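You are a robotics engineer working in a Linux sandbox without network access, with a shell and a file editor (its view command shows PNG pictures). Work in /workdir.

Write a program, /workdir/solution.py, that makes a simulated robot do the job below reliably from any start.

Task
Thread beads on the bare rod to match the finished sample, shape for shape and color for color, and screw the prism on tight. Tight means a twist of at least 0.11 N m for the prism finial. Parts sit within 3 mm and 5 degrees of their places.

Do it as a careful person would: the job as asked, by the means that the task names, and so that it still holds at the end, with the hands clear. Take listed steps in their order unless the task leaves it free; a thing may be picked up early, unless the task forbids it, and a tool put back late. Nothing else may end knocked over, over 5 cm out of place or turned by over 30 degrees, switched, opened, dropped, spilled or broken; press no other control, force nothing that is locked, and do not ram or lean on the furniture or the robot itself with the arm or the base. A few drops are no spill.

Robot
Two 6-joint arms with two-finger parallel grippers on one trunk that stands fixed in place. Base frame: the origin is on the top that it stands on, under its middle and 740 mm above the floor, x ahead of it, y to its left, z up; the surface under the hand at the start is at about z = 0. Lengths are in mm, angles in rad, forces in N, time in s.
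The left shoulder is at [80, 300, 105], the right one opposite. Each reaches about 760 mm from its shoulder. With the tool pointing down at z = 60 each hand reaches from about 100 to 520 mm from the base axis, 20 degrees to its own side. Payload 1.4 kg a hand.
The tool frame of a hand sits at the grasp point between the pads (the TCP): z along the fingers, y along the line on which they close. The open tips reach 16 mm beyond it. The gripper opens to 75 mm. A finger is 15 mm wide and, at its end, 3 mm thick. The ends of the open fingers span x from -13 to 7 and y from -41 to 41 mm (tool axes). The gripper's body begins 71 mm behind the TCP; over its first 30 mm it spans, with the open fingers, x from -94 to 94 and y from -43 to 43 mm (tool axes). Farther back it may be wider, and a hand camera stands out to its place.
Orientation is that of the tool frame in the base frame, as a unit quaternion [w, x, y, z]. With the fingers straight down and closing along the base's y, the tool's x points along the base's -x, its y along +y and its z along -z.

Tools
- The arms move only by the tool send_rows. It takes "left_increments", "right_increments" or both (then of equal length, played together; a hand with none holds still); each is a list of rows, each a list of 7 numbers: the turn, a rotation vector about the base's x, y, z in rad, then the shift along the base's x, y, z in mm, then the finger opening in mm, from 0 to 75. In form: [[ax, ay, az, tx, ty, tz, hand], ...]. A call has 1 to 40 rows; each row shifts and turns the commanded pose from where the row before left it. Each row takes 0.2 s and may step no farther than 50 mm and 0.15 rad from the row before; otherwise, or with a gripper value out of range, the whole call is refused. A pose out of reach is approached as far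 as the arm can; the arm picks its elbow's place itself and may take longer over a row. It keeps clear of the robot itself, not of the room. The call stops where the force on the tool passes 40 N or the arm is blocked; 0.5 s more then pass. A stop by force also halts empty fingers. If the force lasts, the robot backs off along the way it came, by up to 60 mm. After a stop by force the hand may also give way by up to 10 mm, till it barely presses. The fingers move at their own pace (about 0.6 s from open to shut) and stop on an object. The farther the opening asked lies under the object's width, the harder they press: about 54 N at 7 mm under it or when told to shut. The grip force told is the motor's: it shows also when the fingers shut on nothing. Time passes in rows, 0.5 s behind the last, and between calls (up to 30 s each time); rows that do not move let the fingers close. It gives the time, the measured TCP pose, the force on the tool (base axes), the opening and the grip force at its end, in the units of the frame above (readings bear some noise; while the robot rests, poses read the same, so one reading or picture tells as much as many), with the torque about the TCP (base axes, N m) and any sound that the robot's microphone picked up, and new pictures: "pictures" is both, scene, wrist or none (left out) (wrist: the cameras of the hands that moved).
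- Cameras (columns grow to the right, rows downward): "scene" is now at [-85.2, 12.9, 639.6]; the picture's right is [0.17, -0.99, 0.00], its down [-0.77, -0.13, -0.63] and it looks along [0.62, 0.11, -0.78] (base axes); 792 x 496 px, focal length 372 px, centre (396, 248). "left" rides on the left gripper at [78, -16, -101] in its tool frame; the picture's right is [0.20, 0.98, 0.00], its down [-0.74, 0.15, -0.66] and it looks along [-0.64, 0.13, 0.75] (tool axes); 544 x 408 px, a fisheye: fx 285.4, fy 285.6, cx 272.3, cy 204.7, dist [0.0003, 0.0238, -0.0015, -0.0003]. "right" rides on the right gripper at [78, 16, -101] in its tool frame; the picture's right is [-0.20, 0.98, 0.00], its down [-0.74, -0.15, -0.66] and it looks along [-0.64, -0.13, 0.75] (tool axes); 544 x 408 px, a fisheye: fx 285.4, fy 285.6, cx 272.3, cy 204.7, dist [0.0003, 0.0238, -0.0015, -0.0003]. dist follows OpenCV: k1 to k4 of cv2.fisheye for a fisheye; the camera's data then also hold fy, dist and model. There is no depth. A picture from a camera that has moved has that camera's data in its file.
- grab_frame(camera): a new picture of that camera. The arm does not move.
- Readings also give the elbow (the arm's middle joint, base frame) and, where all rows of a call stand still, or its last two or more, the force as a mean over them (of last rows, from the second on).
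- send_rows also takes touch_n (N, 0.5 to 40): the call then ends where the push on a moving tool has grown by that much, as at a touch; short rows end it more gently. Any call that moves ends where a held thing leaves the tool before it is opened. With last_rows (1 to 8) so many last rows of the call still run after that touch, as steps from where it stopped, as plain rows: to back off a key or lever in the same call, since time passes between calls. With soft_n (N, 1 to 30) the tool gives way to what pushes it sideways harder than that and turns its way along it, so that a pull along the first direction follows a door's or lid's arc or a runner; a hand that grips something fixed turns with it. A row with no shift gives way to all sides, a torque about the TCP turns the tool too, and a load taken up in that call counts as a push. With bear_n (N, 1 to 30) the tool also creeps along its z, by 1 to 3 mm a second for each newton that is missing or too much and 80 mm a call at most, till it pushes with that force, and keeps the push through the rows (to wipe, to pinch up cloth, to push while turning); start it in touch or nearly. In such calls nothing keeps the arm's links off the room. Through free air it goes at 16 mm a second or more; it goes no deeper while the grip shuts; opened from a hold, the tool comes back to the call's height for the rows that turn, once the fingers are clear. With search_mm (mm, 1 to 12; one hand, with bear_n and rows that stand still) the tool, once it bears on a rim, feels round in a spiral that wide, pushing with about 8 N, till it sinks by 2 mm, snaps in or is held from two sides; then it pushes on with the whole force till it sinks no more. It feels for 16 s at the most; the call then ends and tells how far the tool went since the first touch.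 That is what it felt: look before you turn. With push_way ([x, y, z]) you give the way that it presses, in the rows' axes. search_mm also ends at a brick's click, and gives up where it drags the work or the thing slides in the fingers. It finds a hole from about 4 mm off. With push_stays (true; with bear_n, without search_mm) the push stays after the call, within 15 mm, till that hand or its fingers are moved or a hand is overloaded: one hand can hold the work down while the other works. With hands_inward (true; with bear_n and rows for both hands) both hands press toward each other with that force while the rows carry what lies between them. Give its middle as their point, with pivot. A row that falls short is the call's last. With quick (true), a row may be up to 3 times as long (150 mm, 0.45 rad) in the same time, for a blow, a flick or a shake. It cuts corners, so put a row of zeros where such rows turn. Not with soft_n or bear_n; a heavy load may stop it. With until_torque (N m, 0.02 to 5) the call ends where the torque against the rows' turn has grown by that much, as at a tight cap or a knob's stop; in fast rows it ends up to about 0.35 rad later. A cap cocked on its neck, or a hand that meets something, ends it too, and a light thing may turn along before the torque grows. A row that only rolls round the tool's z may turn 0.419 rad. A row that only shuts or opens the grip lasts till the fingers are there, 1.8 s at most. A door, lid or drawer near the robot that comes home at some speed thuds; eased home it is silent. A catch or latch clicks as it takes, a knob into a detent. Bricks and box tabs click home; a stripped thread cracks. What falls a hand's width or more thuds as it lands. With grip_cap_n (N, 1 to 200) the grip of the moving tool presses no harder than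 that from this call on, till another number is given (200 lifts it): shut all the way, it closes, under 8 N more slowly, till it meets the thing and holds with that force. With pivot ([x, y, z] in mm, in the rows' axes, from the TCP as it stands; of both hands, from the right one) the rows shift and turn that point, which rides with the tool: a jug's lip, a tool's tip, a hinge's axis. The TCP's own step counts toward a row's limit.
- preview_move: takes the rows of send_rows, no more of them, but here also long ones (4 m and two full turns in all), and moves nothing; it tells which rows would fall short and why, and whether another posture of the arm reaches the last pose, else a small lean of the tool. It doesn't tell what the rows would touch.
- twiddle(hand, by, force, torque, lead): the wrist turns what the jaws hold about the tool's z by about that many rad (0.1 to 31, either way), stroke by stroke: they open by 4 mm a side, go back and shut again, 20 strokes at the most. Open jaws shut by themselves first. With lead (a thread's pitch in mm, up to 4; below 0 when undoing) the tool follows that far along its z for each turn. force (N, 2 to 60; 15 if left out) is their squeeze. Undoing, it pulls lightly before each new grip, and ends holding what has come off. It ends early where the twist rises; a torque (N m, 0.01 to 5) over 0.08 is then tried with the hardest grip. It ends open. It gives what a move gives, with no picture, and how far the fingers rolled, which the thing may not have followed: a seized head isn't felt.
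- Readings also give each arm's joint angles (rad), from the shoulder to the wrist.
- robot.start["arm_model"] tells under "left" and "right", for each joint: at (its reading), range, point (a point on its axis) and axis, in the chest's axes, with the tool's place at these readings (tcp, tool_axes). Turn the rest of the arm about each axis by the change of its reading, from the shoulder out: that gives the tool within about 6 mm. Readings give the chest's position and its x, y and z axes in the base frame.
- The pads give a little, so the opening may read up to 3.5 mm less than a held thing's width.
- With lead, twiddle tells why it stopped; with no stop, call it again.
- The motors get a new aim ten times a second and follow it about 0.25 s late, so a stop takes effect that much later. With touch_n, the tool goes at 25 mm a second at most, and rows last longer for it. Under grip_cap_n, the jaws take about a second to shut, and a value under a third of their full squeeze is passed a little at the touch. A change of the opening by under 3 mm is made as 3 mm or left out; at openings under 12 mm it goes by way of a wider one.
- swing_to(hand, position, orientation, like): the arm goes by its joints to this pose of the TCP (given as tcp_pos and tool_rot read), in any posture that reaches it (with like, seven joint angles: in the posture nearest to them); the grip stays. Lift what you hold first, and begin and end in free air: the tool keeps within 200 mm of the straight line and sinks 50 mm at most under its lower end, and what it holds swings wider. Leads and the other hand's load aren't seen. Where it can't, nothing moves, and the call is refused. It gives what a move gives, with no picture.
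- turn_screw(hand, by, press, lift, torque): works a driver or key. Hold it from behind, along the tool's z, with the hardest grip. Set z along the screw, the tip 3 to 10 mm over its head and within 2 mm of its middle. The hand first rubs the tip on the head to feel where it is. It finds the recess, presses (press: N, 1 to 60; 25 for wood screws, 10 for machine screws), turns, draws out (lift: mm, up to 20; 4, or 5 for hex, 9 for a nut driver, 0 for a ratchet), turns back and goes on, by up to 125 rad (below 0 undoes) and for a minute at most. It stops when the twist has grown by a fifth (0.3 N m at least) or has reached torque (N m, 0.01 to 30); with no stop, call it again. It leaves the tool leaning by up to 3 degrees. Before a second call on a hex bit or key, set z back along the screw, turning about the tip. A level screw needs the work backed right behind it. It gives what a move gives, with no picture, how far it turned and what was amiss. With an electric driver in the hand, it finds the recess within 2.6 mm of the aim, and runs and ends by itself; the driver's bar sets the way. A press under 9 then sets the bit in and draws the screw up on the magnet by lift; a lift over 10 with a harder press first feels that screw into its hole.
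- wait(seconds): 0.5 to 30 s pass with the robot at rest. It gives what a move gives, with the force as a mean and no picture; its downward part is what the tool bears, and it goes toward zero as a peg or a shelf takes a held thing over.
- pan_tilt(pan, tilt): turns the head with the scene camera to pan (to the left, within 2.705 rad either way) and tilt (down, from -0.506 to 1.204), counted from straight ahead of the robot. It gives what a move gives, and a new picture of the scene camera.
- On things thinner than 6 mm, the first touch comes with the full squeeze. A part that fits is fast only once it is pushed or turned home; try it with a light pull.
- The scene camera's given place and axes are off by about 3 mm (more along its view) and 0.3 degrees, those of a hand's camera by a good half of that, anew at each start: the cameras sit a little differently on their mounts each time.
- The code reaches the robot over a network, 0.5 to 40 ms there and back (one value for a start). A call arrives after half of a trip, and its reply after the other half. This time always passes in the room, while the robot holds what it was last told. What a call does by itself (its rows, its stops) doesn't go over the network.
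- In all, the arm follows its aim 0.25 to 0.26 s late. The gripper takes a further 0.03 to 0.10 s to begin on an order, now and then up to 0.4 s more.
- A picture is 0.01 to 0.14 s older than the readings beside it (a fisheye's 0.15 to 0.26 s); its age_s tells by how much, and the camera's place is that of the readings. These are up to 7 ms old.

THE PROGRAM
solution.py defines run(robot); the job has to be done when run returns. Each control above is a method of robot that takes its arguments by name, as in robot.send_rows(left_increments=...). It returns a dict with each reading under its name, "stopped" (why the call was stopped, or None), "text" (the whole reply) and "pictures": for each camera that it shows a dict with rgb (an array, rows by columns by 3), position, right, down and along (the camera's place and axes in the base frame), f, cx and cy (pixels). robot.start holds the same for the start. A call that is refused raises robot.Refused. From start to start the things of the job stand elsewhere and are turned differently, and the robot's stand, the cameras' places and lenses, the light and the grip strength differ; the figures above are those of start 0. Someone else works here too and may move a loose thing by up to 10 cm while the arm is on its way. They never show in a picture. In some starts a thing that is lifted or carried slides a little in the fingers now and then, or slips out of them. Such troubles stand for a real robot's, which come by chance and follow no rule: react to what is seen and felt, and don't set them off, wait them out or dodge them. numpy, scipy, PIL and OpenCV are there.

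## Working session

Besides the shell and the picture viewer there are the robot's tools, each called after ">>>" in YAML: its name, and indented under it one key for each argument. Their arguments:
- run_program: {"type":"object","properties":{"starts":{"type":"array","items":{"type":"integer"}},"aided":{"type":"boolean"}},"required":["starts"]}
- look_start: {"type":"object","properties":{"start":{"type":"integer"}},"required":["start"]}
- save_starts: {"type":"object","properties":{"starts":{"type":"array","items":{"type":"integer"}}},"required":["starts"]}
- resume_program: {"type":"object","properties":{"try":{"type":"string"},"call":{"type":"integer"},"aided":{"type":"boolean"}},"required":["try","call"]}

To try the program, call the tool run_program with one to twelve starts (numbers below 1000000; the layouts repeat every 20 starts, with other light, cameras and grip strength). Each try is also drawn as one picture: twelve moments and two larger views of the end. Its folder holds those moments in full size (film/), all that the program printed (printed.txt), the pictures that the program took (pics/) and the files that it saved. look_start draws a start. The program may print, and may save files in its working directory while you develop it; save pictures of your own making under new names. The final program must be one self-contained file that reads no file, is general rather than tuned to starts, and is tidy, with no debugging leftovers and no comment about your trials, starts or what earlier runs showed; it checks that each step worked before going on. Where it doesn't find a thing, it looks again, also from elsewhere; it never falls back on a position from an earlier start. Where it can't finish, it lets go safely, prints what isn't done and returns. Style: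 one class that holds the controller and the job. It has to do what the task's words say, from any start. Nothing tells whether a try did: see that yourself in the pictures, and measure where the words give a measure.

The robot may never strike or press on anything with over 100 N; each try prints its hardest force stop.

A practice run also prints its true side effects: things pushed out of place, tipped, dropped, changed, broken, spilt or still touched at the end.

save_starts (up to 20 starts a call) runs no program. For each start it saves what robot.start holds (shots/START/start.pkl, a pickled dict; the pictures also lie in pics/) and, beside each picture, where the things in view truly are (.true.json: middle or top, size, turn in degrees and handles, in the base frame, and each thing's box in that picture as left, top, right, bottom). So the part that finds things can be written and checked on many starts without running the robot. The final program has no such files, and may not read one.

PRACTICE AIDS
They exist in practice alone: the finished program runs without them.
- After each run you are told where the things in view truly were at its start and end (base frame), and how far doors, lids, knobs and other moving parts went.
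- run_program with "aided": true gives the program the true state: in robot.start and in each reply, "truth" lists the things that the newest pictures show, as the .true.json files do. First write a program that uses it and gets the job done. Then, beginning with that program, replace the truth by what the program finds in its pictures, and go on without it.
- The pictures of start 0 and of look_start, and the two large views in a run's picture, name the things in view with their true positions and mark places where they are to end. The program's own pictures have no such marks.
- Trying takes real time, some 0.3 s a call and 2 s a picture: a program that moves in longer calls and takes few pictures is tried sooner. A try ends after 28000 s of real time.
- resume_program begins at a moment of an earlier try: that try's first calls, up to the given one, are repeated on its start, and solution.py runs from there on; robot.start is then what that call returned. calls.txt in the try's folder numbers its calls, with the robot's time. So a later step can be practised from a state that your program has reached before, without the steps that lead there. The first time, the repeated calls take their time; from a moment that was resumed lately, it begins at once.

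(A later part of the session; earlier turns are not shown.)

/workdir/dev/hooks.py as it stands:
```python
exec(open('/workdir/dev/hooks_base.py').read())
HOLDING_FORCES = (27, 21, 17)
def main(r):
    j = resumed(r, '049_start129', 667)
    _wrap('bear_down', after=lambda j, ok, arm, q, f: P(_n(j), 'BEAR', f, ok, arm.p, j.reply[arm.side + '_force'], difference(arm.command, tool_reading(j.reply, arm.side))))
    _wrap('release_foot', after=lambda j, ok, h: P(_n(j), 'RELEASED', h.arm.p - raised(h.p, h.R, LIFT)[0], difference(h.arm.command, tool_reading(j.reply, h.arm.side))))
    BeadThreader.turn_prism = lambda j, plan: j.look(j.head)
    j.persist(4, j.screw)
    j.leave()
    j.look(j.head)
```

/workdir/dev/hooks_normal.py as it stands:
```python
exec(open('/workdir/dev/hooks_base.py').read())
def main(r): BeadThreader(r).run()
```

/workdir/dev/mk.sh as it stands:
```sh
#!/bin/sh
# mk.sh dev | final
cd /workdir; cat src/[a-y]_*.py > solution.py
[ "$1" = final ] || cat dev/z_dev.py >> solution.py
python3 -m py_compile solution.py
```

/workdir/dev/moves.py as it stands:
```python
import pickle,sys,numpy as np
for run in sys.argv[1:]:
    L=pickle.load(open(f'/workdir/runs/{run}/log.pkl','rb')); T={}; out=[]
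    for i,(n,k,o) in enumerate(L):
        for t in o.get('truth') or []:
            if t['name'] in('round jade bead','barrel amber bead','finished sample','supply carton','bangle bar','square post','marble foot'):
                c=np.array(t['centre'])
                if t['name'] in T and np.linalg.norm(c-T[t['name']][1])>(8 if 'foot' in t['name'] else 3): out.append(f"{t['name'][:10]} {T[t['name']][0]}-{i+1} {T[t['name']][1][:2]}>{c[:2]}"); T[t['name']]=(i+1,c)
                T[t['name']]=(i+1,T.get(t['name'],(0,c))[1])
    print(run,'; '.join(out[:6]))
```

```bash
cd /workdir && grep -v 'stops so far' runs/050_start129/out.txt | cut -c1-220; cat runs/050_start129/printed.txt; python3 dev/moves.py 050_start129
```

```text
[671] t=951 survey scene eye [-91.  -1. 629.] n=4 res [0.2 0.1 0.1] med 0.11 loose 2 former 12
[674]   settle [ 0.6  0.8 -1.1]
  [675] TEXT ["left hand out of reach, approached as far as the arm can: row 19 (row 19: the arm would meet the robot's body; short by 8.0 mm and 0.035 rad)"]
[675] BEAR 27 False [297.8  52.5  35.6] [-0.8, 0.1, 21.9] [  0.4   0.4   0.  -85.8  90.6 -90.6]
[676] BEAR 0 True [303.2  48.2  46.6] [-0.8, -0.3, 2.7] [  0.    0.   -0.   -6.5   3.3 -15. ]
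[677] RELEASED [ -8.6   9.3 -10.9] [ -0.   -0.   -0.    6.8 -10.5   7.7]
[678]   settle [ 0.2 -0.2  1.8]
[679] BEAR 21 True [296.6  52.4  36.5] [-0.3, 0.1, 19.0] [  0.4   0.3   0.  -76.5  83.3 -89. ]
[679] HOLD left 60 [-25.8  30.7  15.3] [ 5.1 -6.1 -6.1] off [-8.7  3.5 -9.8] [-0.3, 0.1, 19.0]
[682] BEAR 0 True [303.3  45.4  46.8] [1.2, -0.4, 2.2] [  0.    0.    0.   -7.6   6.4 -14.3]
[683] RELEASED [-2.4 -1.4 -3.6] [-0.  -0.   0.   1.   0.  -0.1]
calls 686 real 103 cpu 5
050_start129 
```

```bash
cd /workdir && cp dev/hooks_normal.py dev/hooks.py && sh dev/mk.sh final && awk 'length>120' solution.py | wc -l; grep -c '^class ' solution.py; wc -l solution.py; python3 -m pyflakes solution.py 2>&1 | head; cp solution.py final_v3.py; rm -rf src_bak51; cp -r src src_bak51; md5sum solution.py
```

```text
0
1
1920 solution.py
python3.13: No module named pyflakes
a8f3aebf689ef892785c16625b219eab  solution.py
```

>>> run_program:
  starts: [25009,26010,27018,28000,29002,30005,31006,32007,33013,34014,35017,36019]
  aided: false

```text
start 25009: the program ran to its end; ended at 1582 s after 973 calls; force stops 0; side effects: none; picture: runs/051_start25009/film.png
truly, at the start (base frame, mm): marble foot middle [330.0, 19.0, 132.0], turned 82.0 degrees; flat onyx bead middle [499.0, -142.0, 7.0], turned -41.0 degrees; round amethyst bead middle [213.0, 200.0, 14.0], turned 158.0 degrees; flat moonstone bead middle [197.0, -240.0, 7.0], turned -54.0 degrees; faceted lapis bead middle [258.0, -83.0, 13.0], turned -124.0 degrees; cube amber bead middle [124.0, 177.0, 11.0], turned 121.0 degrees; barrel jade bead middle [208.0, 0.0, 13.0], turned 102.0 degrees; flat moonstone bead middle [354.0, 133.0, 7.0], turned 0.0 degrees; round rose quartz bead middle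 [265.0, -225.0, 14.0], turned 50.0 degrees; cube lapis bead middle [204.0, 82.0, 11.0], turned -68.0 degrees; faceted amethyst bead middle [52.0, -94.0, 13.0], turned -63.0 degrees; prism finial middle [134.0, 51.0, 17.0], turned -102.0 degrees; medium ring cone middle [262.0, -405.0, 34.0], turned -90.0 degrees; square post middle [342.0, -470.0, 14.0], turned 4.0 degrees; round jade bead middle [354.0, -118.0, 14.0], turned -154.0 degrees; barrel amber bead middle [273.0, 139.0, 13.0], turned -53.0 degrees
truly, at the end (base frame, mm): marble foot middle [319.0, 14.0, 132.0], turned 70.0 degrees; flat onyx bead middle [319.0, 14.0, 43.0], turned -30.0 degrees; round amethyst bead middle [319.0, 14.0, 64.0], turned 157.0 degrees; flat moonstone bead middle [319.0, 14.0, 172.0], turned -33.0 degrees; faceted lapis bead middle [319.0, 14.0, 105.0], turned -178.0 degrees; cube amber bead middle [319.0, 14.0, 128.0], turned 81.0 degrees; barrel jade bead middle [319.0, 14.0, 152.0], turned 104.0 degrees; flat moonstone bead middle [319.0, 14.0, 85.0], turned -25.0 degrees; round rose quartz bead middle [319.0, 14.0, 193.0], turned 65.0 degrees; cube lapis bead middle [319.0, 14.0, 218.0], turned -16.0 degrees; faceted amethyst bead middle [319.0, 14.0, 241.0], turned 53.0 degrees; prism finial middle [319.0, 14.0, 284.0], turned 135.0 degrees; medium ring cone middle [262.0, -405.0, 34.0], turned -90.0 degrees; square post middle [342.0, -470.0, 14.0], turned 4.0 degrees; short ring cone middle [267.0, -472.0, 26.0], turned -90.0 degrees; medium ring cone middle [192.0, -440.0, 34.0], turned -90.0 degrees
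The sample, from the bottom: flat black, round violet, flat white, faceted blue, cube amber, barrel green, flat white, round pink, cube blue, faceted violet.
Done: the beads match the sample and the prism is screwed on tight.

start 26010: the program ran to its end; ended at 1627 s after 1028 calls; force stops 0; side effects: none; picture: runs/051_start26010/film.png
truly, at the start (base frame, mm): marble foot middle [323.0, 370.0, 132.0], turned -25.0 degrees; flat onyx bead middle [154.0, -254.0, 7.0], turned -44.0 degrees; round amethyst bead middle [282.0, -109.0, 14.0], turned -164.0 degrees; flat moonstone bead middle [479.0, -122.0, 7.0], turned -12.0 degrees; faceted lapis bead middle [203.0, 179.0, 13.0], turned 92.0 degrees; cube amber bead middle [187.0, 93.0, 11.0], turned 107.0 degrees; barrel jade bead middle [151.0, -62.0, 13.0], turned -30.0 degrees; flat moonstone bead middle [61.0, 155.0, 7.0], turned 158.0 degrees; round rose quartz bead middle [497.0, -30.0, 14.0], turned 78.0 degrees; cube lapis bead middle [354.0, 144.0, 11.0], turned -3.0 degrees; faceted amethyst bead middle [205.0, -90.0, 13.0], turned -3.0 degrees; prism finial middle [245.0, -1.0, 17.0], turned -53.0 degrees; square post middle [342.0, -420.0, 14.0], turned 4.0 degrees; medium ring cone middle [262.0, -355.0, 34.0], turned -90.0 degrees; bangle bar middle [422.0, -460.0, 23.0], turned -88.0 degrees; barrel amber bead middle [273.0, 189.0, 13.0], turned -53.0 degrees
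truly, at the end (base frame, mm): marble foot middle [321.0, 371.0, 132.0], turned -28.0 degrees; flat onyx bead middle [321.0, 371.0, 43.0], turned 93.0 degrees; round amethyst bead middle [321.0, 371.0, 64.0], turned -105.0 degrees; flat moonstone bead middle [322.0, 371.0, 85.0], turned 54.0 degrees; faceted lapis bead middle [322.0, 371.0, 105.0], turned 69.0 degrees; cube amber bead middle [321.0, 371.0, 128.0], turned -131.0 degrees; barrel jade bead middle [321.0, 371.0, 152.0], turned 30.0 degrees; flat moonstone bead middle [321.0, 371.0, 172.0], turned -17.0 degrees; round rose quartz bead middle [321.0, 371.0, 193.0], turned 119.0 degrees; cube lapis bead middle [321.0, 371.0, 218.0], turned 52.0 degrees; faceted amethyst bead middle [321.0, 371.0, 241.0], turned 73.0 degrees; prism finial middle [321.0, 371.0, 284.0], turned -168.0 degrees; medium ring cone middle [262.0, -355.0, 34.0], turned -90.0 degrees; square post middle [342.0, -420.0, 14.0], turned 4.0 degrees; short ring cone middle [267.0, -422.0, 26.0], turned -90.0 degrees; bangle bar middle [422.0, -460.0, 23.0], turned -88.0 degrees
The sample, from the bottom: flat black, round violet, flat white, faceted blue, cube amber, barrel green, flat white, round pink, cube blue, faceted violet.
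Done: the beads match the sample and the prism is screwed on tight.

start 27018: the program ran to its end; ended at 1701 s after 1041 calls; force stops 0; side effects: none; picture: runs/051_start27018/film.png
truly, at the start (base frame, mm): marble foot middle [284.0, 7.0, 132.0], turned -63.0 degrees; flat onyx bead middle [303.0, -204.0, 7.0], turned -79.0 degrees; round amethyst bead middle [503.0, 378.0, 14.0], turned 1.0 degrees; flat moonstone bead middle [151.0, 32.0, 7.0], turned 55.0 degrees; cube amber bead middle [191.0, 159.0, 11.0], turned 87.0 degrees; barrel jade bead middle [317.0, 130.0, 13.0], turned 64.0 degrees; flat moonstone bead middle [281.0, 309.0, 7.0], turned 141.0 degrees; round rose quartz bead middle [477.0, -145.0, 14.0], turned -166.0 degrees; cube lapis bead middle [377.0, 358.0, 11.0], turned -175.0 degrees; faceted amethyst bead middle [118.0, -157.0, 13.0], turned 122.0 degrees; prism finial middle [398.0, 78.0, 17.0], turned -96.0 degrees; square post middle [392.0, -370.0, 14.0], turned 4.0 degrees; medium ring cone middle [312.0, -305.0, 34.0], turned -90.0 degrees; barrel amber bead middle [323.0, 239.0, 13.0], turned -53.0 degrees; short ring cone middle [317.0, -372.0, 26.0], turned -90.0 degrees; bangle bar middle [472.0, -410.0, 23.0], turned -88.0 degrees
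truly, at the end (base frame, mm): marble foot middle [284.0, 7.0, 132.0], turned -64.0 degrees; flat onyx bead middle [284.0, 8.0, 43.0], turned 30.0 degrees; round amethyst bead middle [284.0, 7.0, 64.0], turned -79.0 degrees; flat moonstone bead middle [284.0, 8.0, 172.0], turned 30.0 degrees; faceted lapis bead middle [284.0, 8.0, 105.0], turned -114.0 degrees; cube amber bead middle [284.0, 7.0, 128.0], turned 96.0 degrees; barrel jade bead middle [284.0, 8.0, 152.0], turned 64.0 degrees; flat moonstone bead middle [284.0, 7.0, 85.0], turned 150.0 degrees; round rose quartz bead middle [284.0, 7.0, 193.0], turned -132.0 degrees; cube lapis bead middle [284.0, 7.0, 218.0], turned 171.0 degrees; faceted amethyst bead middle [284.0, 7.0, 241.0], turned -166.0 degrees; prism finial middle [284.0, 7.0, 284.0], turned 34.0 degrees; short ring cone middle [317.0, -372.0, 26.0], turned -90.0 degrees; tall ring cone middle [242.0, -410.0, 42.0], turned -90.0 degrees; short ring cone middle [312.0, -440.0, 26.0], turned -90.0 degrees; medium ring cone middle [312.0, -305.0, 34.0], turned -90.0 degrees
The sample, from the bottom: flat black, round violet, flat white, faceted blue, cube amber, barrel green, flat white, round pink, cube blue, faceted violet.
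A setback: the fingers did not get hold of the flat white bead.
Done: the beads match the sample and the prism is screwed on tight.

start 28000: the program ran to its end; ended at 1684 s after 944 calls; force stops 0; side effects: none; picture: runs/051_start28000/film.png
truly, at the start (base frame, mm): marble foot middle [257.0, 44.0, 132.0], turned -72.0 degrees; flat onyx bead middle [380.0, 85.0, 7.0], turned 124.0 degrees; round amethyst bead middle [120.0, 86.0, 14.0], turned 9.0 degrees; flat moonstone bead middle [227.0, -191.0, 7.0], turned 5.0 degrees; faceted lapis bead middle [334.0, 191.0, 13.0], turned -133.0 degrees; cube amber bead middle [313.0, 325.0, 11.0], turned -66.0 degrees; barrel jade bead middle [412.0, 11.0, 13.0], turned -16.0 degrees; flat moonstone bead middle [362.0, 396.0, 7.0], turned -143.0 degrees; round rose quartz bead middle [305.0, -187.0, 14.0], turned 129.0 degrees; cube lapis bead middle [409.0, 184.0, 11.0], turned 44.0 degrees; faceted amethyst bead middle [474.0, -91.0, 13.0], turned -76.0 degrees; prism finial middle [144.0, 17.0, 17.0], turned -102.0 degrees; square post middle [342.0, -420.0, 14.0], turned 4.0 degrees; medium ring cone middle [262.0, -355.0, 34.0], turned -90.0 degrees; bangle bar middle [422.0, -460.0, 23.0], turned -88.0 degrees; barrel amber bead middle [273.0, 189.0, 13.0], turned -53.0 degrees
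truly, at the end (base frame, mm): marble foot middle [257.0, 43.0, 132.0], turned -73.0 degrees; flat onyx bead middle [257.0, 43.0, 43.0], turned 130.0 degrees; round amethyst bead middle [257.0, 43.0, 64.0], turned -117.0 degrees; flat moonstone bead middle [256.0, 43.0, 85.0], turned 25.0 degrees; faceted lapis bead middle [256.0, 43.0, 105.0], turned 149.0 degrees; cube amber bead middle [257.0, 44.0, 128.0], turned -95.0 degrees; barrel jade bead middle [256.0, 43.0, 152.0], turned 10.0 degrees; flat moonstone bead middle [256.0, 43.0, 172.0], turned 167.0 degrees; round rose quartz bead middle [256.0, 43.0, 193.0], turned 133.0 degrees; cube lapis bead middle [256.0, 43.0, 218.0], turned 81.0 degrees; faceted amethyst bead middle [256.0, 43.0, 241.0], turned -53.0 degrees; prism finial middle [257.0, 43.0, 284.0], turned 167.0 degrees; square post middle [342.0, -420.0, 14.0], turned 4.0 degrees; medium ring cone middle [262.0, -355.0, 34.0], turned -90.0 degrees; short ring cone middle [267.0, -422.0, 26.0], turned -90.0 degrees; bangle bar middle [422.0, -460.0, 23.0], turned -88.0 degrees
The sample, from the bottom: flat black, round violet, flat white, faceted blue, cube amber, barrel green, flat white, round pink, cube blue, faceted violet.
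A setback: the fingers did not get hold of the cube blue bead.
Done: the beads match the sample and the prism is screwed on tight.

start 29002: the program ran to its end; ended at 1557 s after 935 calls; force stops 0; side effects: none; picture: runs/051_start29002/film.png
truly, at the start (base frame, mm): marble foot middle [345.0, -16.0, 132.0], turned -90.0 degrees; flat onyx bead middle [201.0, -186.0, 7.0], turned 83.0 degrees; round amethyst bead middle [145.0, 108.0, 14.0], turned -71.0 degrees; flat moonstone bead middle [273.0, -118.0, 7.0], turned 79.0 degrees; faceted lapis bead middle [253.0, 123.0, 13.0], turned 8.0 degrees; cube amber bead middle [260.0, 323.0, 11.0], turned -97.0 degrees; barrel jade bead middle [534.0, 6.0, 13.0], turned 109.0 degrees; flat moonstone bead middle [267.0, 258.0, 7.0], turned 131.0 degrees; round rose quartz bead middle [378.0, -203.0, 14.0], turned -142.0 degrees; cube lapis bead middle [166.0, 193.0, 11.0], turned -87.0 degrees; faceted amethyst bead middle [441.0, 19.0, 13.0], turned 33.0 degrees; prism finial middle [108.0, 6.0, 17.0], turned -160.0 degrees; finished sample middle [526.0, 208.0, 158.0], turned -60.0 degrees; medium ring cone middle [312.0, -405.0, 34.0], turned -90.0 degrees; barrel amber bead middle [323.0, 139.0, 13.0], turned -53.0 degrees; square post middle [392.0, -470.0, 14.0], turned 4.0 degrees
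truly, at the end (base frame, mm): marble foot middle [350.0, -12.0, 132.0], turned -96.0 degrees; flat onyx bead middle [350.0, -12.0, 43.0], turned 108.0 degrees; round amethyst bead middle [350.0, -12.0, 64.0], turned -113.0 degrees; flat moonstone bead middle [350.0, -12.0, 85.0], turned 15.0 degrees; faceted lapis bead middle [350.0, -12.0, 105.0], turned -30.0 degrees; cube amber bead middle [350.0, -12.0, 128.0], turned -95.0 degrees; barrel jade bead middle [350.0, -12.0, 152.0], turned 97.0 degrees; flat moonstone bead middle [350.0, -12.0, 172.0], turned 107.0 degrees; round rose quartz bead middle [350.0, -12.0, 193.0], turned -166.0 degrees; cube lapis bead middle [350.0, -12.0, 218.0], turned -98.0 degrees; faceted amethyst bead middle [350.0, -12.0, 241.0], turned -35.0 degrees; prism finial middle [350.0, -12.0, 284.0], turned 44.0 degrees; medium ring cone middle [312.0, -405.0, 34.0], turned -90.0 degrees
The sample, from the bottom: flat black, round violet, flat white, faceted blue, cube amber, barrel green, flat white, round pink, cube blue, faceted violet.
Done: the beads match the sample and the prism is screwed on tight.

start 30005: the program ran to its end; ended at 1153 s after 676 calls; force stops 0; side effects: none; picture: runs/051_start30005/film.png
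truly, at the start (base frame, mm): marble foot middle [378.0, -172.0, 132.0], turned 58.0 degrees; flat onyx bead middle [140.0, -85.0, 7.0], turned -12.0 degrees; round amethyst bead middle [138.0, -11.0, 14.0], turned 180.0 degrees; flat moonstone bead middle [162.0, 80.0, 7.0], turned -27.0 degrees; faceted lapis bead middle [283.0, 51.0, 13.0], turned 7.0 degrees; cube amber bead middle [80.0, 132.0, 11.0], turned -69.0 degrees; barrel jade bead middle [251.0, -48.0, 13.0], turned -105.0 degrees; flat moonstone bead middle [193.0, 294.0, 7.0], turned -167.0 degrees; round rose quartz bead middle [441.0, 57.0, 14.0], turned 110.0 degrees; cube lapis bead middle [324.0, 375.0, 11.0], turned -159.0 degrees; faceted amethyst bead middle [348.0, 61.0, 13.0], turned 140.0 degrees; prism finial middle [370.0, 206.0, 17.0], turned -75.0 degrees; bangle bar middle [372.0, -410.0, 23.0], turned -88.0 degrees; square post middle [292.0, -370.0, 14.0], turned 4.0 degrees; finished sample middle [514.0, 173.0, 158.0], turned -108.0 degrees; barrel amber bead middle [223.0, 239.0, 13.0], turned -53.0 degrees
truly, at the end (base frame, mm): marble foot middle [378.0, -172.0, 132.0], turned 58.0 degrees; flat onyx bead middle [378.0, -172.0, 43.0], turned -116.0 degrees; round amethyst bead middle [378.0, -172.0, 64.0], turned 143.0 degrees; flat moonstone bead middle [378.0, -172.0, 172.0], turned -66.0 degrees; faceted lapis bead middle [378.0, -172.0, 104.0], turned -1.0 degrees; cube amber bead middle [378.0, -172.0, 128.0], turned 156.0 degrees; barrel jade bead middle [378.0, -172.0, 152.0], turned -129.0 degrees; flat moonstone bead middle [378.0, -172.0, 84.0], turned 88.0 degrees; round rose quartz bead middle [378.0, -172.0, 193.0], turned 74.0 degrees; cube lapis bead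 middle [377.0, -172.0, 217.0], turned 156.0 degrees; faceted amethyst bead middle [626.0, 3.0, 15.0], turned 157.0 degrees; prism finial middle [370.0, 206.0, 17.0], turned -75.0 degrees; bangle bar middle [372.0, -410.0, 23.0], turned -88.0 degrees; square post middle [292.0, -370.0, 14.0], turned 4.0 degrees; short ring cone middle [217.0, -372.0, 26.0], turned -90.0 degrees; short ring cone middle [212.0, -440.0, 26.0], turned -90.0 degrees
The sample, from the bottom: flat black, round violet, flat white, faceted blue, cube amber, barrel green, flat white, round pink, cube blue, faceted violet.
A setback: the faceted violet bead left the fingers.
A setback: no hand can get at the faceted violet bead.
A setback: no hand can get at the faceted violet bead.
A setback: no hand can get at the faceted violet bead.
A setback: no hand can get at the faceted violet bead.
A setback: no hand can get at the round violet bead.
A setback: no hand can get at the faceted violet bead.
A setback: no hand can get at the faceted violet bead.
A setback: no hand can get at the faceted violet bead.
A setback: no hand can get at the faceted violet bead.
A setback: no hand can get at the faceted violet bead.
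A setback: no hand can get at the faceted violet bead.
A setback: no hand can get at the faceted violet bead.
A setback: no hand can get at the faceted violet bead.
Stopped, because no hand can get at the faceted violet bead. Not done: the faceted violet bead, the prism.

start 31006: the program ran to its end; ended at 1590 s after 950 calls; force stops 0; side effects: none; picture: runs/051_start31006/film.png
truly, at the start (base frame, mm): marble foot middle [267.0, 48.0, 132.0], turned -73.0 degrees; flat onyx bead middle [221.0, 223.0, 7.0], turned -78.0 degrees; round amethyst bead middle [166.0, -66.0, 14.0], turned -88.0 degrees; flat moonstone bead middle [310.0, -194.0, 7.0], turned -38.0 degrees; faceted lapis bead middle [539.0, 293.0, 13.0], turned -50.0 degrees; cube amber bead middle [500.0, 10.0, 11.0], turned -179.0 degrees; barrel jade bead middle [422.0, 44.0, 13.0], turned -103.0 degrees; flat moonstone bead middle [159.0, 184.0, 7.0], turned 8.0 degrees; round rose quartz bead middle [324.0, -70.0, 14.0], turned 155.0 degrees; cube lapis bead middle [234.0, -87.0, 11.0], turned -43.0 degrees; faceted amethyst bead middle [107.0, -165.0, 13.0], turned -80.0 degrees; prism finial middle [415.0, -138.0, 17.0], turned -24.0 degrees; medium ring cone middle [312.0, -355.0, 34.0], turned -90.0 degrees; square post middle [392.0, -420.0, 14.0], turned 4.0 degrees; barrel amber bead middle [323.0, 189.0, 13.0], turned -53.0 degrees; short ring cone middle [317.0, -422.0, 26.0], turned -90.0 degrees
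truly, at the end (base frame, mm): marble foot middle [267.0, 48.0, 132.0], turned -73.0 degrees; flat onyx bead middle [267.0, 47.0, 43.0], turned -103.0 degrees; round amethyst bead middle [267.0, 48.0, 64.0], turned -65.0 degrees; flat moonstone bead middle [267.0, 48.0, 172.0], turned -51.0 degrees; faceted lapis bead middle [267.0, 47.0, 105.0], turned -119.0 degrees; cube amber bead middle [266.0, 48.0, 128.0], turned 173.0 degrees; barrel jade bead middle [267.0, 48.0, 152.0], turned -76.0 degrees; flat moonstone bead middle [267.0, 47.0, 85.0], turned -14.0 degrees; round rose quartz bead middle [267.0, 48.0, 193.0], turned 166.0 degrees; cube lapis bead middle [267.0, 48.0, 218.0], turned -84.0 degrees; faceted amethyst bead middle [267.0, 48.0, 241.0], turned -32.0 degrees; prism finial middle [267.0, 48.0, 284.0], turned 155.0 degrees; medium ring cone middle [312.0, -355.0, 34.0], turned -90.0 degrees; short ring cone middle [317.0, -422.0, 26.0], turned -90.0 degrees; medium ring cone middle [242.0, -390.0, 34.0], turned -90.0 degrees; tall ring cone middle [242.0, -460.0, 42.0], turned -90.0 degrees
The sample, from the bottom: flat black, round violet, flat white, faceted blue, cube amber, barrel green, flat white, round pink, cube blue, faceted violet.
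A setback: the faceted blue bead left the fingers.
Done: the beads match the sample and the prism is screwed on tight.

start 32007: the program ran to its end; ended at 1591 s after 979 calls; force stops 0; side effects: none; picture: runs/051_start32007/film.png
truly, at the start (base frame, mm): marble foot middle [356.0, 71.0, 132.0], turned 160.0 degrees; flat onyx bead middle [290.0, -169.0, 7.0], turned -101.0 degrees; round amethyst bead middle [71.0, 161.0, 14.0], turned -165.0 degrees; flat moonstone bead middle [203.0, -82.0, 7.0], turned -5.0 degrees; cube amber bead middle [412.0, 301.0, 11.0], turned 50.0 degrees; barrel jade bead middle [360.0, -210.0, 13.0], turned 63.0 degrees; flat moonstone bead middle [215.0, 33.0, 7.0], turned 118.0 degrees; round rose quartz bead middle [235.0, 270.0, 14.0], turned 147.0 degrees; cube lapis bead middle [150.0, 169.0, 11.0], turned -175.0 degrees; faceted amethyst bead middle [92.0, 2.0, 13.0], turned 123.0 degrees; prism finial middle [80.0, 83.0, 17.0], turned -152.0 degrees; square post middle [342.0, -420.0, 14.0], turned 4.0 degrees; medium ring cone middle [262.0, -355.0, 34.0], turned -90.0 degrees; barrel amber bead middle [273.0, 189.0, 13.0], turned -53.0 degrees; bangle bar middle [422.0, -460.0, 23.0], turned -88.0 degrees; short ring cone middle [267.0, -422.0, 26.0], turned -90.0 degrees
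truly, at the end (base frame, mm): marble foot middle [356.0, 71.0, 132.0], turned 160.0 degrees; flat onyx bead middle [357.0, 71.0, 43.0], turned -74.0 degrees; round amethyst bead middle [357.0, 71.0, 64.0], turned 126.0 degrees; flat moonstone bead middle [357.0, 71.0, 172.0], turned 32.0 degrees; faceted lapis bead middle [356.0, 71.0, 105.0], turned 74.0 degrees; cube amber bead middle [356.0, 70.0, 128.0], turned 90.0 degrees; barrel jade bead middle [357.0, 70.0, 152.0], turned 74.0 degrees; flat moonstone bead middle [356.0, 71.0, 85.0], turned 130.0 degrees; round rose quartz bead middle [356.0, 71.0, 193.0], turned 53.0 degrees; cube lapis bead middle [356.0, 71.0, 218.0], turned -87.0 degrees; faceted amethyst bead middle [356.0, 71.0, 241.0], turned -107.0 degrees; prism finial middle [356.0, 71.0, 284.0], turned 50.0 degrees
The sample, from the bottom: flat black, round violet, flat white, faceted blue, cube amber, barrel green, flat white, round pink, cube blue, faceted violet.
Done: the beads match the sample and the prism is screwed on tight.

start 33013: the program ran to its end; ended at 684 s after 299 calls; force stops 0; side effects: none; picture: runs/051_start33013/film.png
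truly, at the start (base frame, mm): marble foot middle [347.0, 4.0, 132.0], turned -68.0 degrees; flat onyx bead middle [185.0, 51.0, 7.0], turned -51.0 degrees; round amethyst bead middle [236.0, 133.0, 14.0], turned -32.0 degrees; flat moonstone bead middle [205.0, -130.0, 7.0], turned 59.0 degrees; faceted lapis bead middle [475.0, 82.0, 13.0], turned 167.0 degrees; cube amber bead middle [468.0, 145.0, 11.0], turned 53.0 degrees; barrel jade bead middle [245.0, -38.0, 13.0], turned -10.0 degrees; flat moonstone bead middle [364.0, 210.0, 7.0], turned -98.0 degrees; round rose quartz bead middle [119.0, -13.0, 14.0], turned 101.0 degrees; cube lapis bead middle [136.0, 197.0, 11.0], turned 31.0 degrees; faceted amethyst bead middle [539.0, -73.0, 13.0], turned -84.0 degrees; prism finial middle [130.0, -163.0, 17.0], turned -85.0 degrees; medium ring cone middle [312.0, -405.0, 34.0], turned -90.0 degrees; barrel amber bead middle [323.0, 139.0, 13.0], turned -53.0 degrees; square post middle [392.0, -470.0, 14.0], turned 4.0 degrees; round jade bead middle [404.0, -118.0, 14.0], turned -154.0 degrees
truly, at the end (base frame, mm): marble foot middle [347.0, 4.0, 132.0], turned -68.0 degrees; flat onyx bead middle [220.0, 90.0, 7.0], turned -47.0 degrees; round amethyst bead middle [236.0, 133.0, 14.0], turned -32.0 degrees; flat moonstone bead middle [205.0, -130.0, 7.0], turned 59.0 degrees; faceted lapis bead middle [475.0, 82.0, 13.0], turned 167.0 degrees; cube amber bead middle [468.0, 145.0, 11.0], turned 53.0 degrees; barrel jade bead middle [245.0, -38.0, 13.0], turned -10.0 degrees; flat moonstone bead middle [364.0, 210.0, 7.0], turned -98.0 degrees; round rose quartz bead middle [119.0, -13.0, 14.0], turned 101.0 degrees; cube lapis bead middle [136.0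, 197.0, 11.0], turned 31.0 degrees; faceted amethyst bead middle [539.0, -73.0, 13.0], turned -84.0 degrees; prism finial middle [130.0, -163.0, 17.0], turned -85.0 degrees; medium ring cone middle [312.0, -405.0, 34.0], turned -90.0 degrees; medium ring cone middle [242.0, -440.0, 34.0], turned -90.0 degrees; short ring cone middle [317.0, -472.0, 26.0], turned -90.0 degrees; tall ring cone middle [242.0, -510.0, 42.0], turned -90.0 degrees
The sample, from the bottom: flat black, round violet, flat white, faceted blue, cube amber, barrel green, flat white, round pink, cube blue, faceted violet.
A setback: the next piece was not found.
A setback: the next piece was not found.
A setback: the next piece was not found.
A setback: the next piece was not found.
A setback: the next piece was not found.
A setback: the next piece was not found.
A setback: the next piece was not found.
A setback: the next piece was not found.
A setback: the next piece was not found.
A setback: the next piece was not found.
A setback: the next piece was not found.
A setback: the next piece was not found.
A setback: the next piece was not found.
A setback: the next piece was not found.
Stopped, because the next piece was not found. Not done: the flat black bead, the round violet bead, the flat white bead, the faceted blue bead, the cube amber bead, the barrel green bead, the flat white bead, the round pink bead, the cube blue bead, the faceted violet bead, the prism.

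start 34014: the program ran to its end; ended at 1545 s after 1013 calls; force stops 0; side effects: none; picture: runs/051_start34014/film.png
truly, at the start (base frame, mm): marble foot middle [303.0, 72.0, 132.0], turned 122.0 degrees; flat onyx bead middle [481.0, 15.0, 7.0], turned -59.0 degrees; round amethyst bead middle [441.0, -155.0, 14.0], turned -127.0 degrees; flat moonstone bead middle [159.0, -247.0, 7.0], turned 18.0 degrees; faceted lapis bead middle [249.0, -92.0, 13.0], turned 156.0 degrees; cube amber bead middle [89.0, 148.0, 11.0], turned -34.0 degrees; barrel jade bead middle [119.0, -38.0, 13.0], turned 38.0 degrees; flat moonstone bead middle [500.0, 90.0, 7.0], turned 141.0 degrees; round rose quartz bead middle [219.0, 211.0, 14.0], turned 167.0 degrees; cube lapis bead middle [372.0, 187.0, 11.0], turned 80.0 degrees; faceted amethyst bead middle [344.0, -178.0, 13.0], turned -140.0 degrees; prism finial middle [97.0, 73.0, 17.0], turned 80.0 degrees; finished sample middle [517.0, 238.0, 158.0], turned -86.0 degrees; square post middle [342.0, -420.0, 14.0], turned 4.0 degrees; medium ring cone middle [262.0, -355.0, 34.0], turned -90.0 degrees; bangle bar middle [422.0, -460.0, 23.0], turned -88.0 degrees
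truly, at the end (base frame, mm): marble foot middle [302.0, 72.0, 132.0], turned 122.0 degrees; flat onyx bead middle [303.0, 73.0, 43.0], turned -56.0 degrees; round amethyst bead middle [302.0, 72.0, 64.0], turned -102.0 degrees; flat moonstone bead middle [302.0, 72.0, 85.0], turned 123.0 degrees; faceted lapis bead middle [302.0, 72.0, 105.0], turned 123.0 degrees; cube amber bead middle [303.0, 73.0, 128.0], turned -81.0 degrees; barrel jade bead middle [303.0, 72.0, 152.0], turned 118.0 degrees; flat moonstone bead middle [302.0, 72.0, 172.0], turned 152.0 degrees; round rose quartz bead middle [302.0, 73.0, 193.0], turned -176.0 degrees; cube lapis bead middle [302.0, 73.0, 218.0], turned 96.0 degrees; faceted amethyst bead middle [302.0, 72.0, 241.0], turned -107.0 degrees; prism finial middle [302.0, 72.0, 284.0], turned 105.0 degrees; square post middle [342.0, -420.0, 14.0], turned 4.0 degrees; medium ring cone middle [262.0, -355.0, 34.0], turned -90.0 degrees; short ring cone middle [267.0, -422.0, 26.0], turned -90.0 degrees; bangle bar middle [422.0, -460.0, 23.0], turned -88.0 degrees
The sample, from the bottom: flat black, round violet, flat white, faceted blue, cube amber, barrel green, flat white, round pink, cube blue, faceted violet.
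Done: the beads match the sample and the prism is screwed on tight.

start 35017: the program ran to its end; ended at 1615 s after 1041 calls; force stops 0; side effects: none; picture: runs/051_start35017/film.png
truly, at the start (base frame, mm): marble foot middle [468.0, -30.0, 132.0], turned 111.0 degrees; flat onyx bead middle [274.0, -222.0, 7.0], turned -179.0 degrees; round amethyst bead middle [272.0, -150.0, 14.0], turned -115.0 degrees; flat moonstone bead middle [185.0, -209.0, 7.0], turned 34.0 degrees; faceted lapis bead middle [183.0, -62.0, 13.0], turned 75.0 degrees; cube amber bead middle [143.0, 24.0, 11.0], turned 10.0 degrees; barrel jade bead middle [241.0, 61.0, 13.0], turned -31.0 degrees; flat moonstone bead middle [337.0, -99.0, 7.0], turned 163.0 degrees; round rose quartz bead middle [263.0, -312.0, 14.0], turned -4.0 degrees; cube lapis bead middle [389.0, 134.0, 11.0], turned -102.0 degrees; faceted amethyst bead middle [382.0, -283.0, 13.0], turned -94.0 degrees; prism finial middle [335.0, -14.0, 17.0], turned 38.0 degrees; round jade bead middle [404.0, -168.0, 14.0], turned -154.0 degrees; medium ring cone middle [312.0, -455.0, 34.0], turned -90.0 degrees; barrel amber bead middle [323.0, 89.0, 13.0], turned -53.0 degrees; square post middle [392.0, -520.0, 14.0], turned 4.0 degrees
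truly, at the end (base frame, mm): marble foot middle [467.0, -30.0, 132.0], turned 110.0 degrees; flat onyx bead middle [467.0, -30.0, 43.0], turned -108.0 degrees; round amethyst bead middle [467.0, -30.0, 64.0], turned -66.0 degrees; flat moonstone bead middle [467.0, -30.0, 172.0], turned 92.0 degrees; faceted lapis bead middle [467.0, -30.0, 105.0], turned 56.0 degrees; cube amber bead middle [467.0, -30.0, 128.0], turned -4.0 degrees; barrel jade bead middle [467.0, -30.0, 152.0], turned -55.0 degrees; flat moonstone bead middle [467.0, -29.0, 85.0], turned 157.0 degrees; round rose quartz bead middle [467.0, -29.0, 193.0], turned 96.0 degrees; cube lapis bead middle [467.0, -30.0, 218.0], turned -105.0 degrees; faceted amethyst bead middle [467.0, -30.0, 241.0], turned -36.0 degrees; prism finial middle [467.0, -30.0, 284.0], turned 59.0 degrees; medium ring cone middle [312.0, -455.0, 34.0], turned -90.0 degrees; medium ring cone middle [242.0, -490.0, 34.0], turned -90.0 degrees
The sample, from the bottom: flat black, round violet, flat white, faceted blue, cube amber, barrel green, flat white, round pink, cube blue, faceted violet.
Done: the beads match the sample and the prism is screwed on tight.

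start 36019: the program ran to its end; ended at 1686 s after 1017 calls; force stops 0; side effects: none; picture: runs/051_start36019/film.png
truly, at the start (base frame, mm): marble foot middle [305.0, -22.0, 132.0], turned -90.0 degrees; flat onyx bead middle [233.0, 159.0, 7.0], turned -170.0 degrees; round amethyst bead middle [334.0, 293.0, 14.0], turned -25.0 degrees; flat moonstone bead middle [133.0, -175.0, 7.0], turned 123.0 degrees; faceted lapis bead middle [503.0, -104.0, 13.0], turned -28.0 degrees; cube amber bead middle [184.0, -35.0, 11.0], turned -178.0 degrees; barrel jade bead middle [194.0, -88.0, 13.0], turned -117.0 degrees; flat moonstone bead middle [403.0, 15.0, 7.0], turned 130.0 degrees; round rose quartz bead middle [261.0, -187.0, 14.0], turned -158.0 degrees; cube lapis bead middle [148.0, 225.0, 11.0], turned 130.0 degrees; faceted amethyst bead middle [283.0, -278.0, 13.0], turned 43.0 degrees; prism finial middle [197.0, 58.0, 17.0], turned 175.0 degrees; finished sample middle [500.0, 183.0, 158.0], turned -113.0 degrees; medium ring cone middle [312.0, -405.0, 34.0], turned -90.0 degrees; barrel amber bead middle [323.0, 139.0, 13.0], turned -53.0 degrees; square post middle [392.0, -470.0, 14.0], turned 4.0 degrees
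truly, at the end (base frame, mm): marble foot middle [301.0, -25.0, 132.0], turned -96.0 degrees; flat onyx bead middle [300.0, -26.0, 43.0], turned 171.0 degrees; round amethyst bead middle [301.0, -25.0, 64.0], turned -44.0 degrees; flat moonstone bead middle [300.0, -25.0, 172.0], turned 147.0 degrees; faceted lapis bead middle [301.0, -25.0, 105.0], turned -36.0 degrees; cube amber bead middle [300.0, -25.0, 128.0], turned 167.0 degrees; barrel jade bead middle [300.0, -25.0, 152.0], turned -116.0 degrees; flat moonstone bead middle [301.0, -25.0, 85.0], turned 109.0 degrees; round rose quartz bead middle [300.0, -25.0, 193.0], turned -148.0 degrees; cube lapis bead middle [301.0, -25.0, 218.0], turned 161.0 degrees; faceted amethyst bead middle [301.0, -25.0, 241.0], turned 53.0 degrees; prism finial middle [301.0, -25.0, 284.0], turned 144.0 degrees; medium ring cone middle [312.0, -405.0, 34.0], turned -90.0 degrees; medium ring cone middle [242.0, -440.0, 34.0], turned -90.0 degrees; short ring cone middle [317.0, -472.0, 26.0], turned -90.0 degrees; tall ring cone middle [242.0, -510.0, 42.0], turned -90.0 degrees
The sample, from the bottom: flat black, round violet, flat white, faceted blue, cube amber, barrel green, flat white, round pink, cube blue, faceted violet.
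A setback: the flat black bead left the fingers.
Done: the beads match the sample and the prism is screwed on tight.
```

```bash
cd /workdir
ls runs/051_start33013 runs/051_start33013/pics | head -130 | tr '\n' ' '; sed -n 85,125p runs/051_start33013/calls.txt | tr '\n' ';'; sed -n 1,146p src/d_*.py
```

```text
runs/051_start33013: calls.txt film film.png pics printed.txt solution.py  runs/051_start33013/pics: 000_left.json 000_left.png 000_right.json 000_right.png 000_scene.json 000_scene.png 006_scene.json 006_scene.png 008_scene.json 008_scene.png 012_left.json 012_left.png 016_left.json 016_left.png 020_left.json 020_left.png 024_left.json 024_left.png 026_scene.json 026_scene.png 030_left.json 030_left.png 034_left.json 034_left.png 036_scene.json 036_scene.png 040_left.json 040_left.png 043_left.json 043_left.png 047_scene.json 047_scene.png 051_right.json 051_right.png 055_right.json 055_right.png 059_right.json 059_right.png 063_right.json 063_right.png 065_scene.json 065_scene.png 068_right.json 068_right.png 072_right.json 072_right.png 074_scene.json 074_scene.png 077_right.json 077_right.png 081_right.json 081_right.png 084_scene.json 084_scene.png 088_left.json 088_left.png 091_left.json 091_left.png 095_left.json 095_left.png 100_right.json 100_right.png 103_right.json 103_right.png 106_right.json 106_right.png 110_scene.json 110_scene.png 116_right.json 116_right.png 120_scene.json 120_scene.png 123_left.json 123_left.png 128_right.json 128_right.png 133_left.json 133_left.png 137_left.json 137_left.png 142_right.json 142_right.png 146_right.json 146_right.png 150_left.json 150_left.png 154_left.json 154_left.png 158_right.json 158_right.png 162_right.json 162_right.png 166_left.json 166_left.png 171_right.json 171_right.png 174_right.json 174_right.png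 179_left.json 179_left.png 182_left.json 182_left.png 186_right.json 186_right.png 191_left.json 191_left.png 195_right.json 195_right.png 199_right.json 199_right.png 203_left.json 203_left.png 207_left.json 207_left.png 211_right.json 211_right.png 215_right.json 215_right.png 219_left.json 219_left.png 223_scene.json 85 166.2 s grab_frame;86 168.8 s send_rows;87 169.8 s wait;88 169.8 s grab_frame;89 174.4 s send_rows;90 177.0 s wait;91 177.1 s grab_frame;92 179.7 s preview_move;93 179.7 s preview_move;94 179.8 s preview_move;95 184.3 s send_rows;96 185.4 s wait;97 185.4 s grab_frame;98 191.1 s send_rows;99 192.1 s wait;100 192.1 s grab_frame;101 198.3 s send_rows;102 199.4 s wait;103 199.4 s grab_frame;104 204.0 s send_rows;105 208.0 s send_rows;106 209.0 s wait;107 209.0 s grab_frame;108 214.0 s send_rows;109 217.5 s send_rows;110 218.5 s wait;111 218.5 s grab_frame;112 222.6 s send_rows;113 226.5 s send_rows;114 227.5 s wait;115 227.6 s grab_frame;116 232.1 s send_rows;117 237.6 s send_rows;118 238.6 s wait;119 238.6 s grab_frame;120 245.3 s send_rows;121 246.3 s wait;122 246.4 s grab_frame;123 251.6 s send_rows;124 256.4 s send_rows;125 257.5 s wait;# ---------------------------------------------------------------- finding things

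WORK_LOW, WORK_HIGH = np.array([-60, -600]), np.array([700, 600])
CLUTTER_TOP = 85
HOLE_POSES = (yawed(np.arange(0, 360, 3) * DEG) @ pitched(np.arange(0, 91, 3) * DEG)[:, None]).reshape(-1, 3, 3)


def table_grid(step, z):
    x, y = np.meshgrid(*(np.arange(a, b, step) for a, b in zip(WORK_LOW, WORK_HIGH)), indexing="ij")
    return np.stack([x, y, 0 * x + z], -1).astype(float)


CELLS = table_grid(5, 0)


def mat_lightness(view):
    grid = table_grid(10, 0)
    seen = in_frame(view, grid)
    return np.median(sample(view, project(view, grid))[seen][:, 0]) if seen.any() else 100.0


def peaks(values, threshold, apart, count):
    values = np.float32(values)
    rows, columns = np.nonzero((values > threshold) & (values >= cv2.dilate(values, np.ones((apart, apart)))))
    return [(rows[i], columns[i]) for i in np.argsort(-values[rows, columns])[:count]]


def colour_masks(values):
    strength = norm(values[..., 1:])
    saturation = (strength > 7) * strength / (values[..., 0] + 1)
    off = np.abs(wrap(bearing(values[..., 1:])[..., None] - DEG * np.float32(list(HUES.values()))))
    hue = np.where(off.min(-1) < 25 * DEG, off.argmin(-1), -1)
    return {colour: (hue == i) & (saturation > (0.12 if colour == "pink" else 0.18)) for i, colour in enumerate(HUES)}


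def colour_blobs(view, known=()):
    """Colour, line of sight and angular width of each compact patch of a bead's or the nut's colour."""
    masks = colour_masks(view.image)
    brass = masks.pop("brass")
    masks["amber"] |= brass
    for colour, mask in masks.items():
        mask = np.uint8(mask)
        for thing in known:
            if thing.colour == colour and view.key in thing.fits:
                edge = outline(view, thing.p + SHAPES[thing.shape].vertices @ thing.R.T)[1]
                cv2.fillConvexPoly(mask, np.int32(np.round(edge)), 0)
        count, labels, stats, centres = cv2.connectedComponentsWithStats(
            cv2.morphologyEx(mask, cv2.MORPH_OPEN, np.ones((5, 5))))
        for i in range(1, count):
            width, height, area = stats[i, 2:]
            if area > 0.3 * max(width, height) ** 2:
                nut = colour == "amber" and brass[labels == i].mean() > 0.6
                yield "brass" if nut else colour, ray(view, centres[i]), 2 * np.sqrt(area / np.pi) / view.f[0]


def landing(view, way, z):
    return view.p + way * (z - view.p[2]) / min(way[2], -1e-3)


def disc_spots(view):
    """Places on the table that are lighter or darker all round than their surroundings, as flat beads are."""
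    grid = table_grid(2, 9)
    values = sample(view, project(view, grid))
    light, plain = np.log(5 + values[..., 0]), cv2.blur(np.float32(sum(colour_masks(values).values())), (9, 9)) < 0.4
    core, inner, outer = (np.array([np.roll(light, np.round(way * r / 2).astype(int), (0, 1))
                                    for way in yawed(np.arange(16) * np.pi / 8)[:, :2, 0]]) for r in (6, 14, 28))
    for colour, full in (("white", 0.3), ("black", -0.15)):
        score = np.clip(np.r_[core - outer, inner - outer] / full, -1, 1).mean(0) * (plain & in_frame(view, grid))
        for cell in peaks(cv2.blur(score, (5, 5)), 0.5, 21, 6):
            yield colour, grid[cell]


def hole_depths(view, p, length):
    """For each way that the hole of a bead at p may run: how much darker than its rim the hole's mouth shows."""
    axes = HOLE_POSES[:, :, 2]
    facing = axes @ unit(view.p - p)
    mouths = p + np.sign(facing)[:, None] * axes * length / 2
    rings = mouths[:, None] + lathe([(1.5, 0), (5, 0)], 10) @ inverse(HOLE_POSES)
    light = np.log(5 + sample(view, project(view, rings))[..., 0])
    return np.minimum(np.percentile(light[:, 1::2], 15, axis=1) - light[:, ::2].mean(1), 1) * (np.abs(facing) > 0.35)


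def shapes_of(colour):
    return list(SHAPES) if colour in HUES else ["flat"]


def rest_poses(shape, axis):
    """The poses in which a bead can rest with its hole near this axis."""
    model, tilt = SHAPES[shape], np.arctan2(norm(axis[:2]), abs(axis[2]))
    tilt = model.tilts[np.argmin(np.abs(model.tilts - tilt))]
    if tilt == 0:
        return yawed(np.arange(0, 2 * np.pi / model.sides, 0.27))
    return (yawed(bearing(axis)) @ pitched(tilt) @ yawed(np.pi / model.sides))[None]


def fit_loose_bead(view, colour, base, shape, axes, reach):
    """The best fit of a bead that rests on a point with its hole along one of these axes."""
    fits = []
    for R in np.vstack([rest_poses(shape, axis) for axis in axes]):
        vertices, upright = SHAPES[shape].vertices, R[2, 2] > 0.99
        part = (vertices, colour) if colour != "white" else (LIT_RIM, colour) if upright else (vertices, None)
        doubt = 0.3 if upright else 0.02 if shape == "round" else 0.12
        fits.append(fit([view], [part], base + (vertices @ R[2]).max() * UP, R, [3, 3, 3, 0, 0, doubt], reach))
    return max(fits, key=lambda found: found.score)


def convincing(view, colour, shape, found):
    """Whether a fit is close enough for a new thing, given the depth of colour and the darkness inside it."""
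    if shape == "prism":
        return found.match > 0.45
    edge = outline(view, found.p + SHAPES[shape].vertices @ found.R.T)[1]
    rings = sample(view, edge.mean(0) + np.multiply.outer([0.35, 0.55, 0.75, 1.6], edge - edge.mean(0)))
    inside = rings[:3] / (1 + np.median(rings[3, :, 0]))
    depth = np.percentile(norm(inside[..., 1:]), 75)
    if colour == "black":
        return depth < 0.2 and found.match > 0.15 + np.median(inside[..., 0])
    if colour == "white":
        return depth < 0.2 and found.match > 0.77
    return colour != "amber" or depth > 0.26


def fit_threaded_bead(view, colour, base, shape, reach=3):
    """The best fit of a bead that sits on a rod, judged by its flanks alone."""
    model = SHAPES[shape]
    return max((fit([view], [(model.vertices, colour)], base + model.height / 2 * UP, R, [3, 3, 3, 0, 0, 0.3], reach,
                    model.height / 2 - 0.3) for R in rest_poses(shape, UP)), key=lambda found: found.score)


def fit_prism(view, nut, reach):
    """The best fit of a lying prism whose nut is near a place."""
    parts = [(NUT, "brass"), (GLASS, None)]
    return max((fit([view], parts, nut - NUT_MIDDLE * axes[:, 2], axes, [3, 3, 3, 0, 0, 0.2], reach)
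                for axes in yawed(np.arange(0, 360, 15) * DEG) @ pitched(np.pi / 2)), key=lambda found: found.match)


def fit_nut(view, p):
    """The fit of an upright prism whose middle is near p, by its nut."""
    return fit([view], [(NUT, "brass")], p, np.eye(3), [4, 4, 3, 0, 0, 0], 7)


def rod_part(length):
    return lathe([(2.5, -length), (2.5, -1.2), (1.4, 0)], 16), "brass"


def find_feet(view):
    """The marble feet in a picture, each with whether it carries a bare rod or beads."""
```

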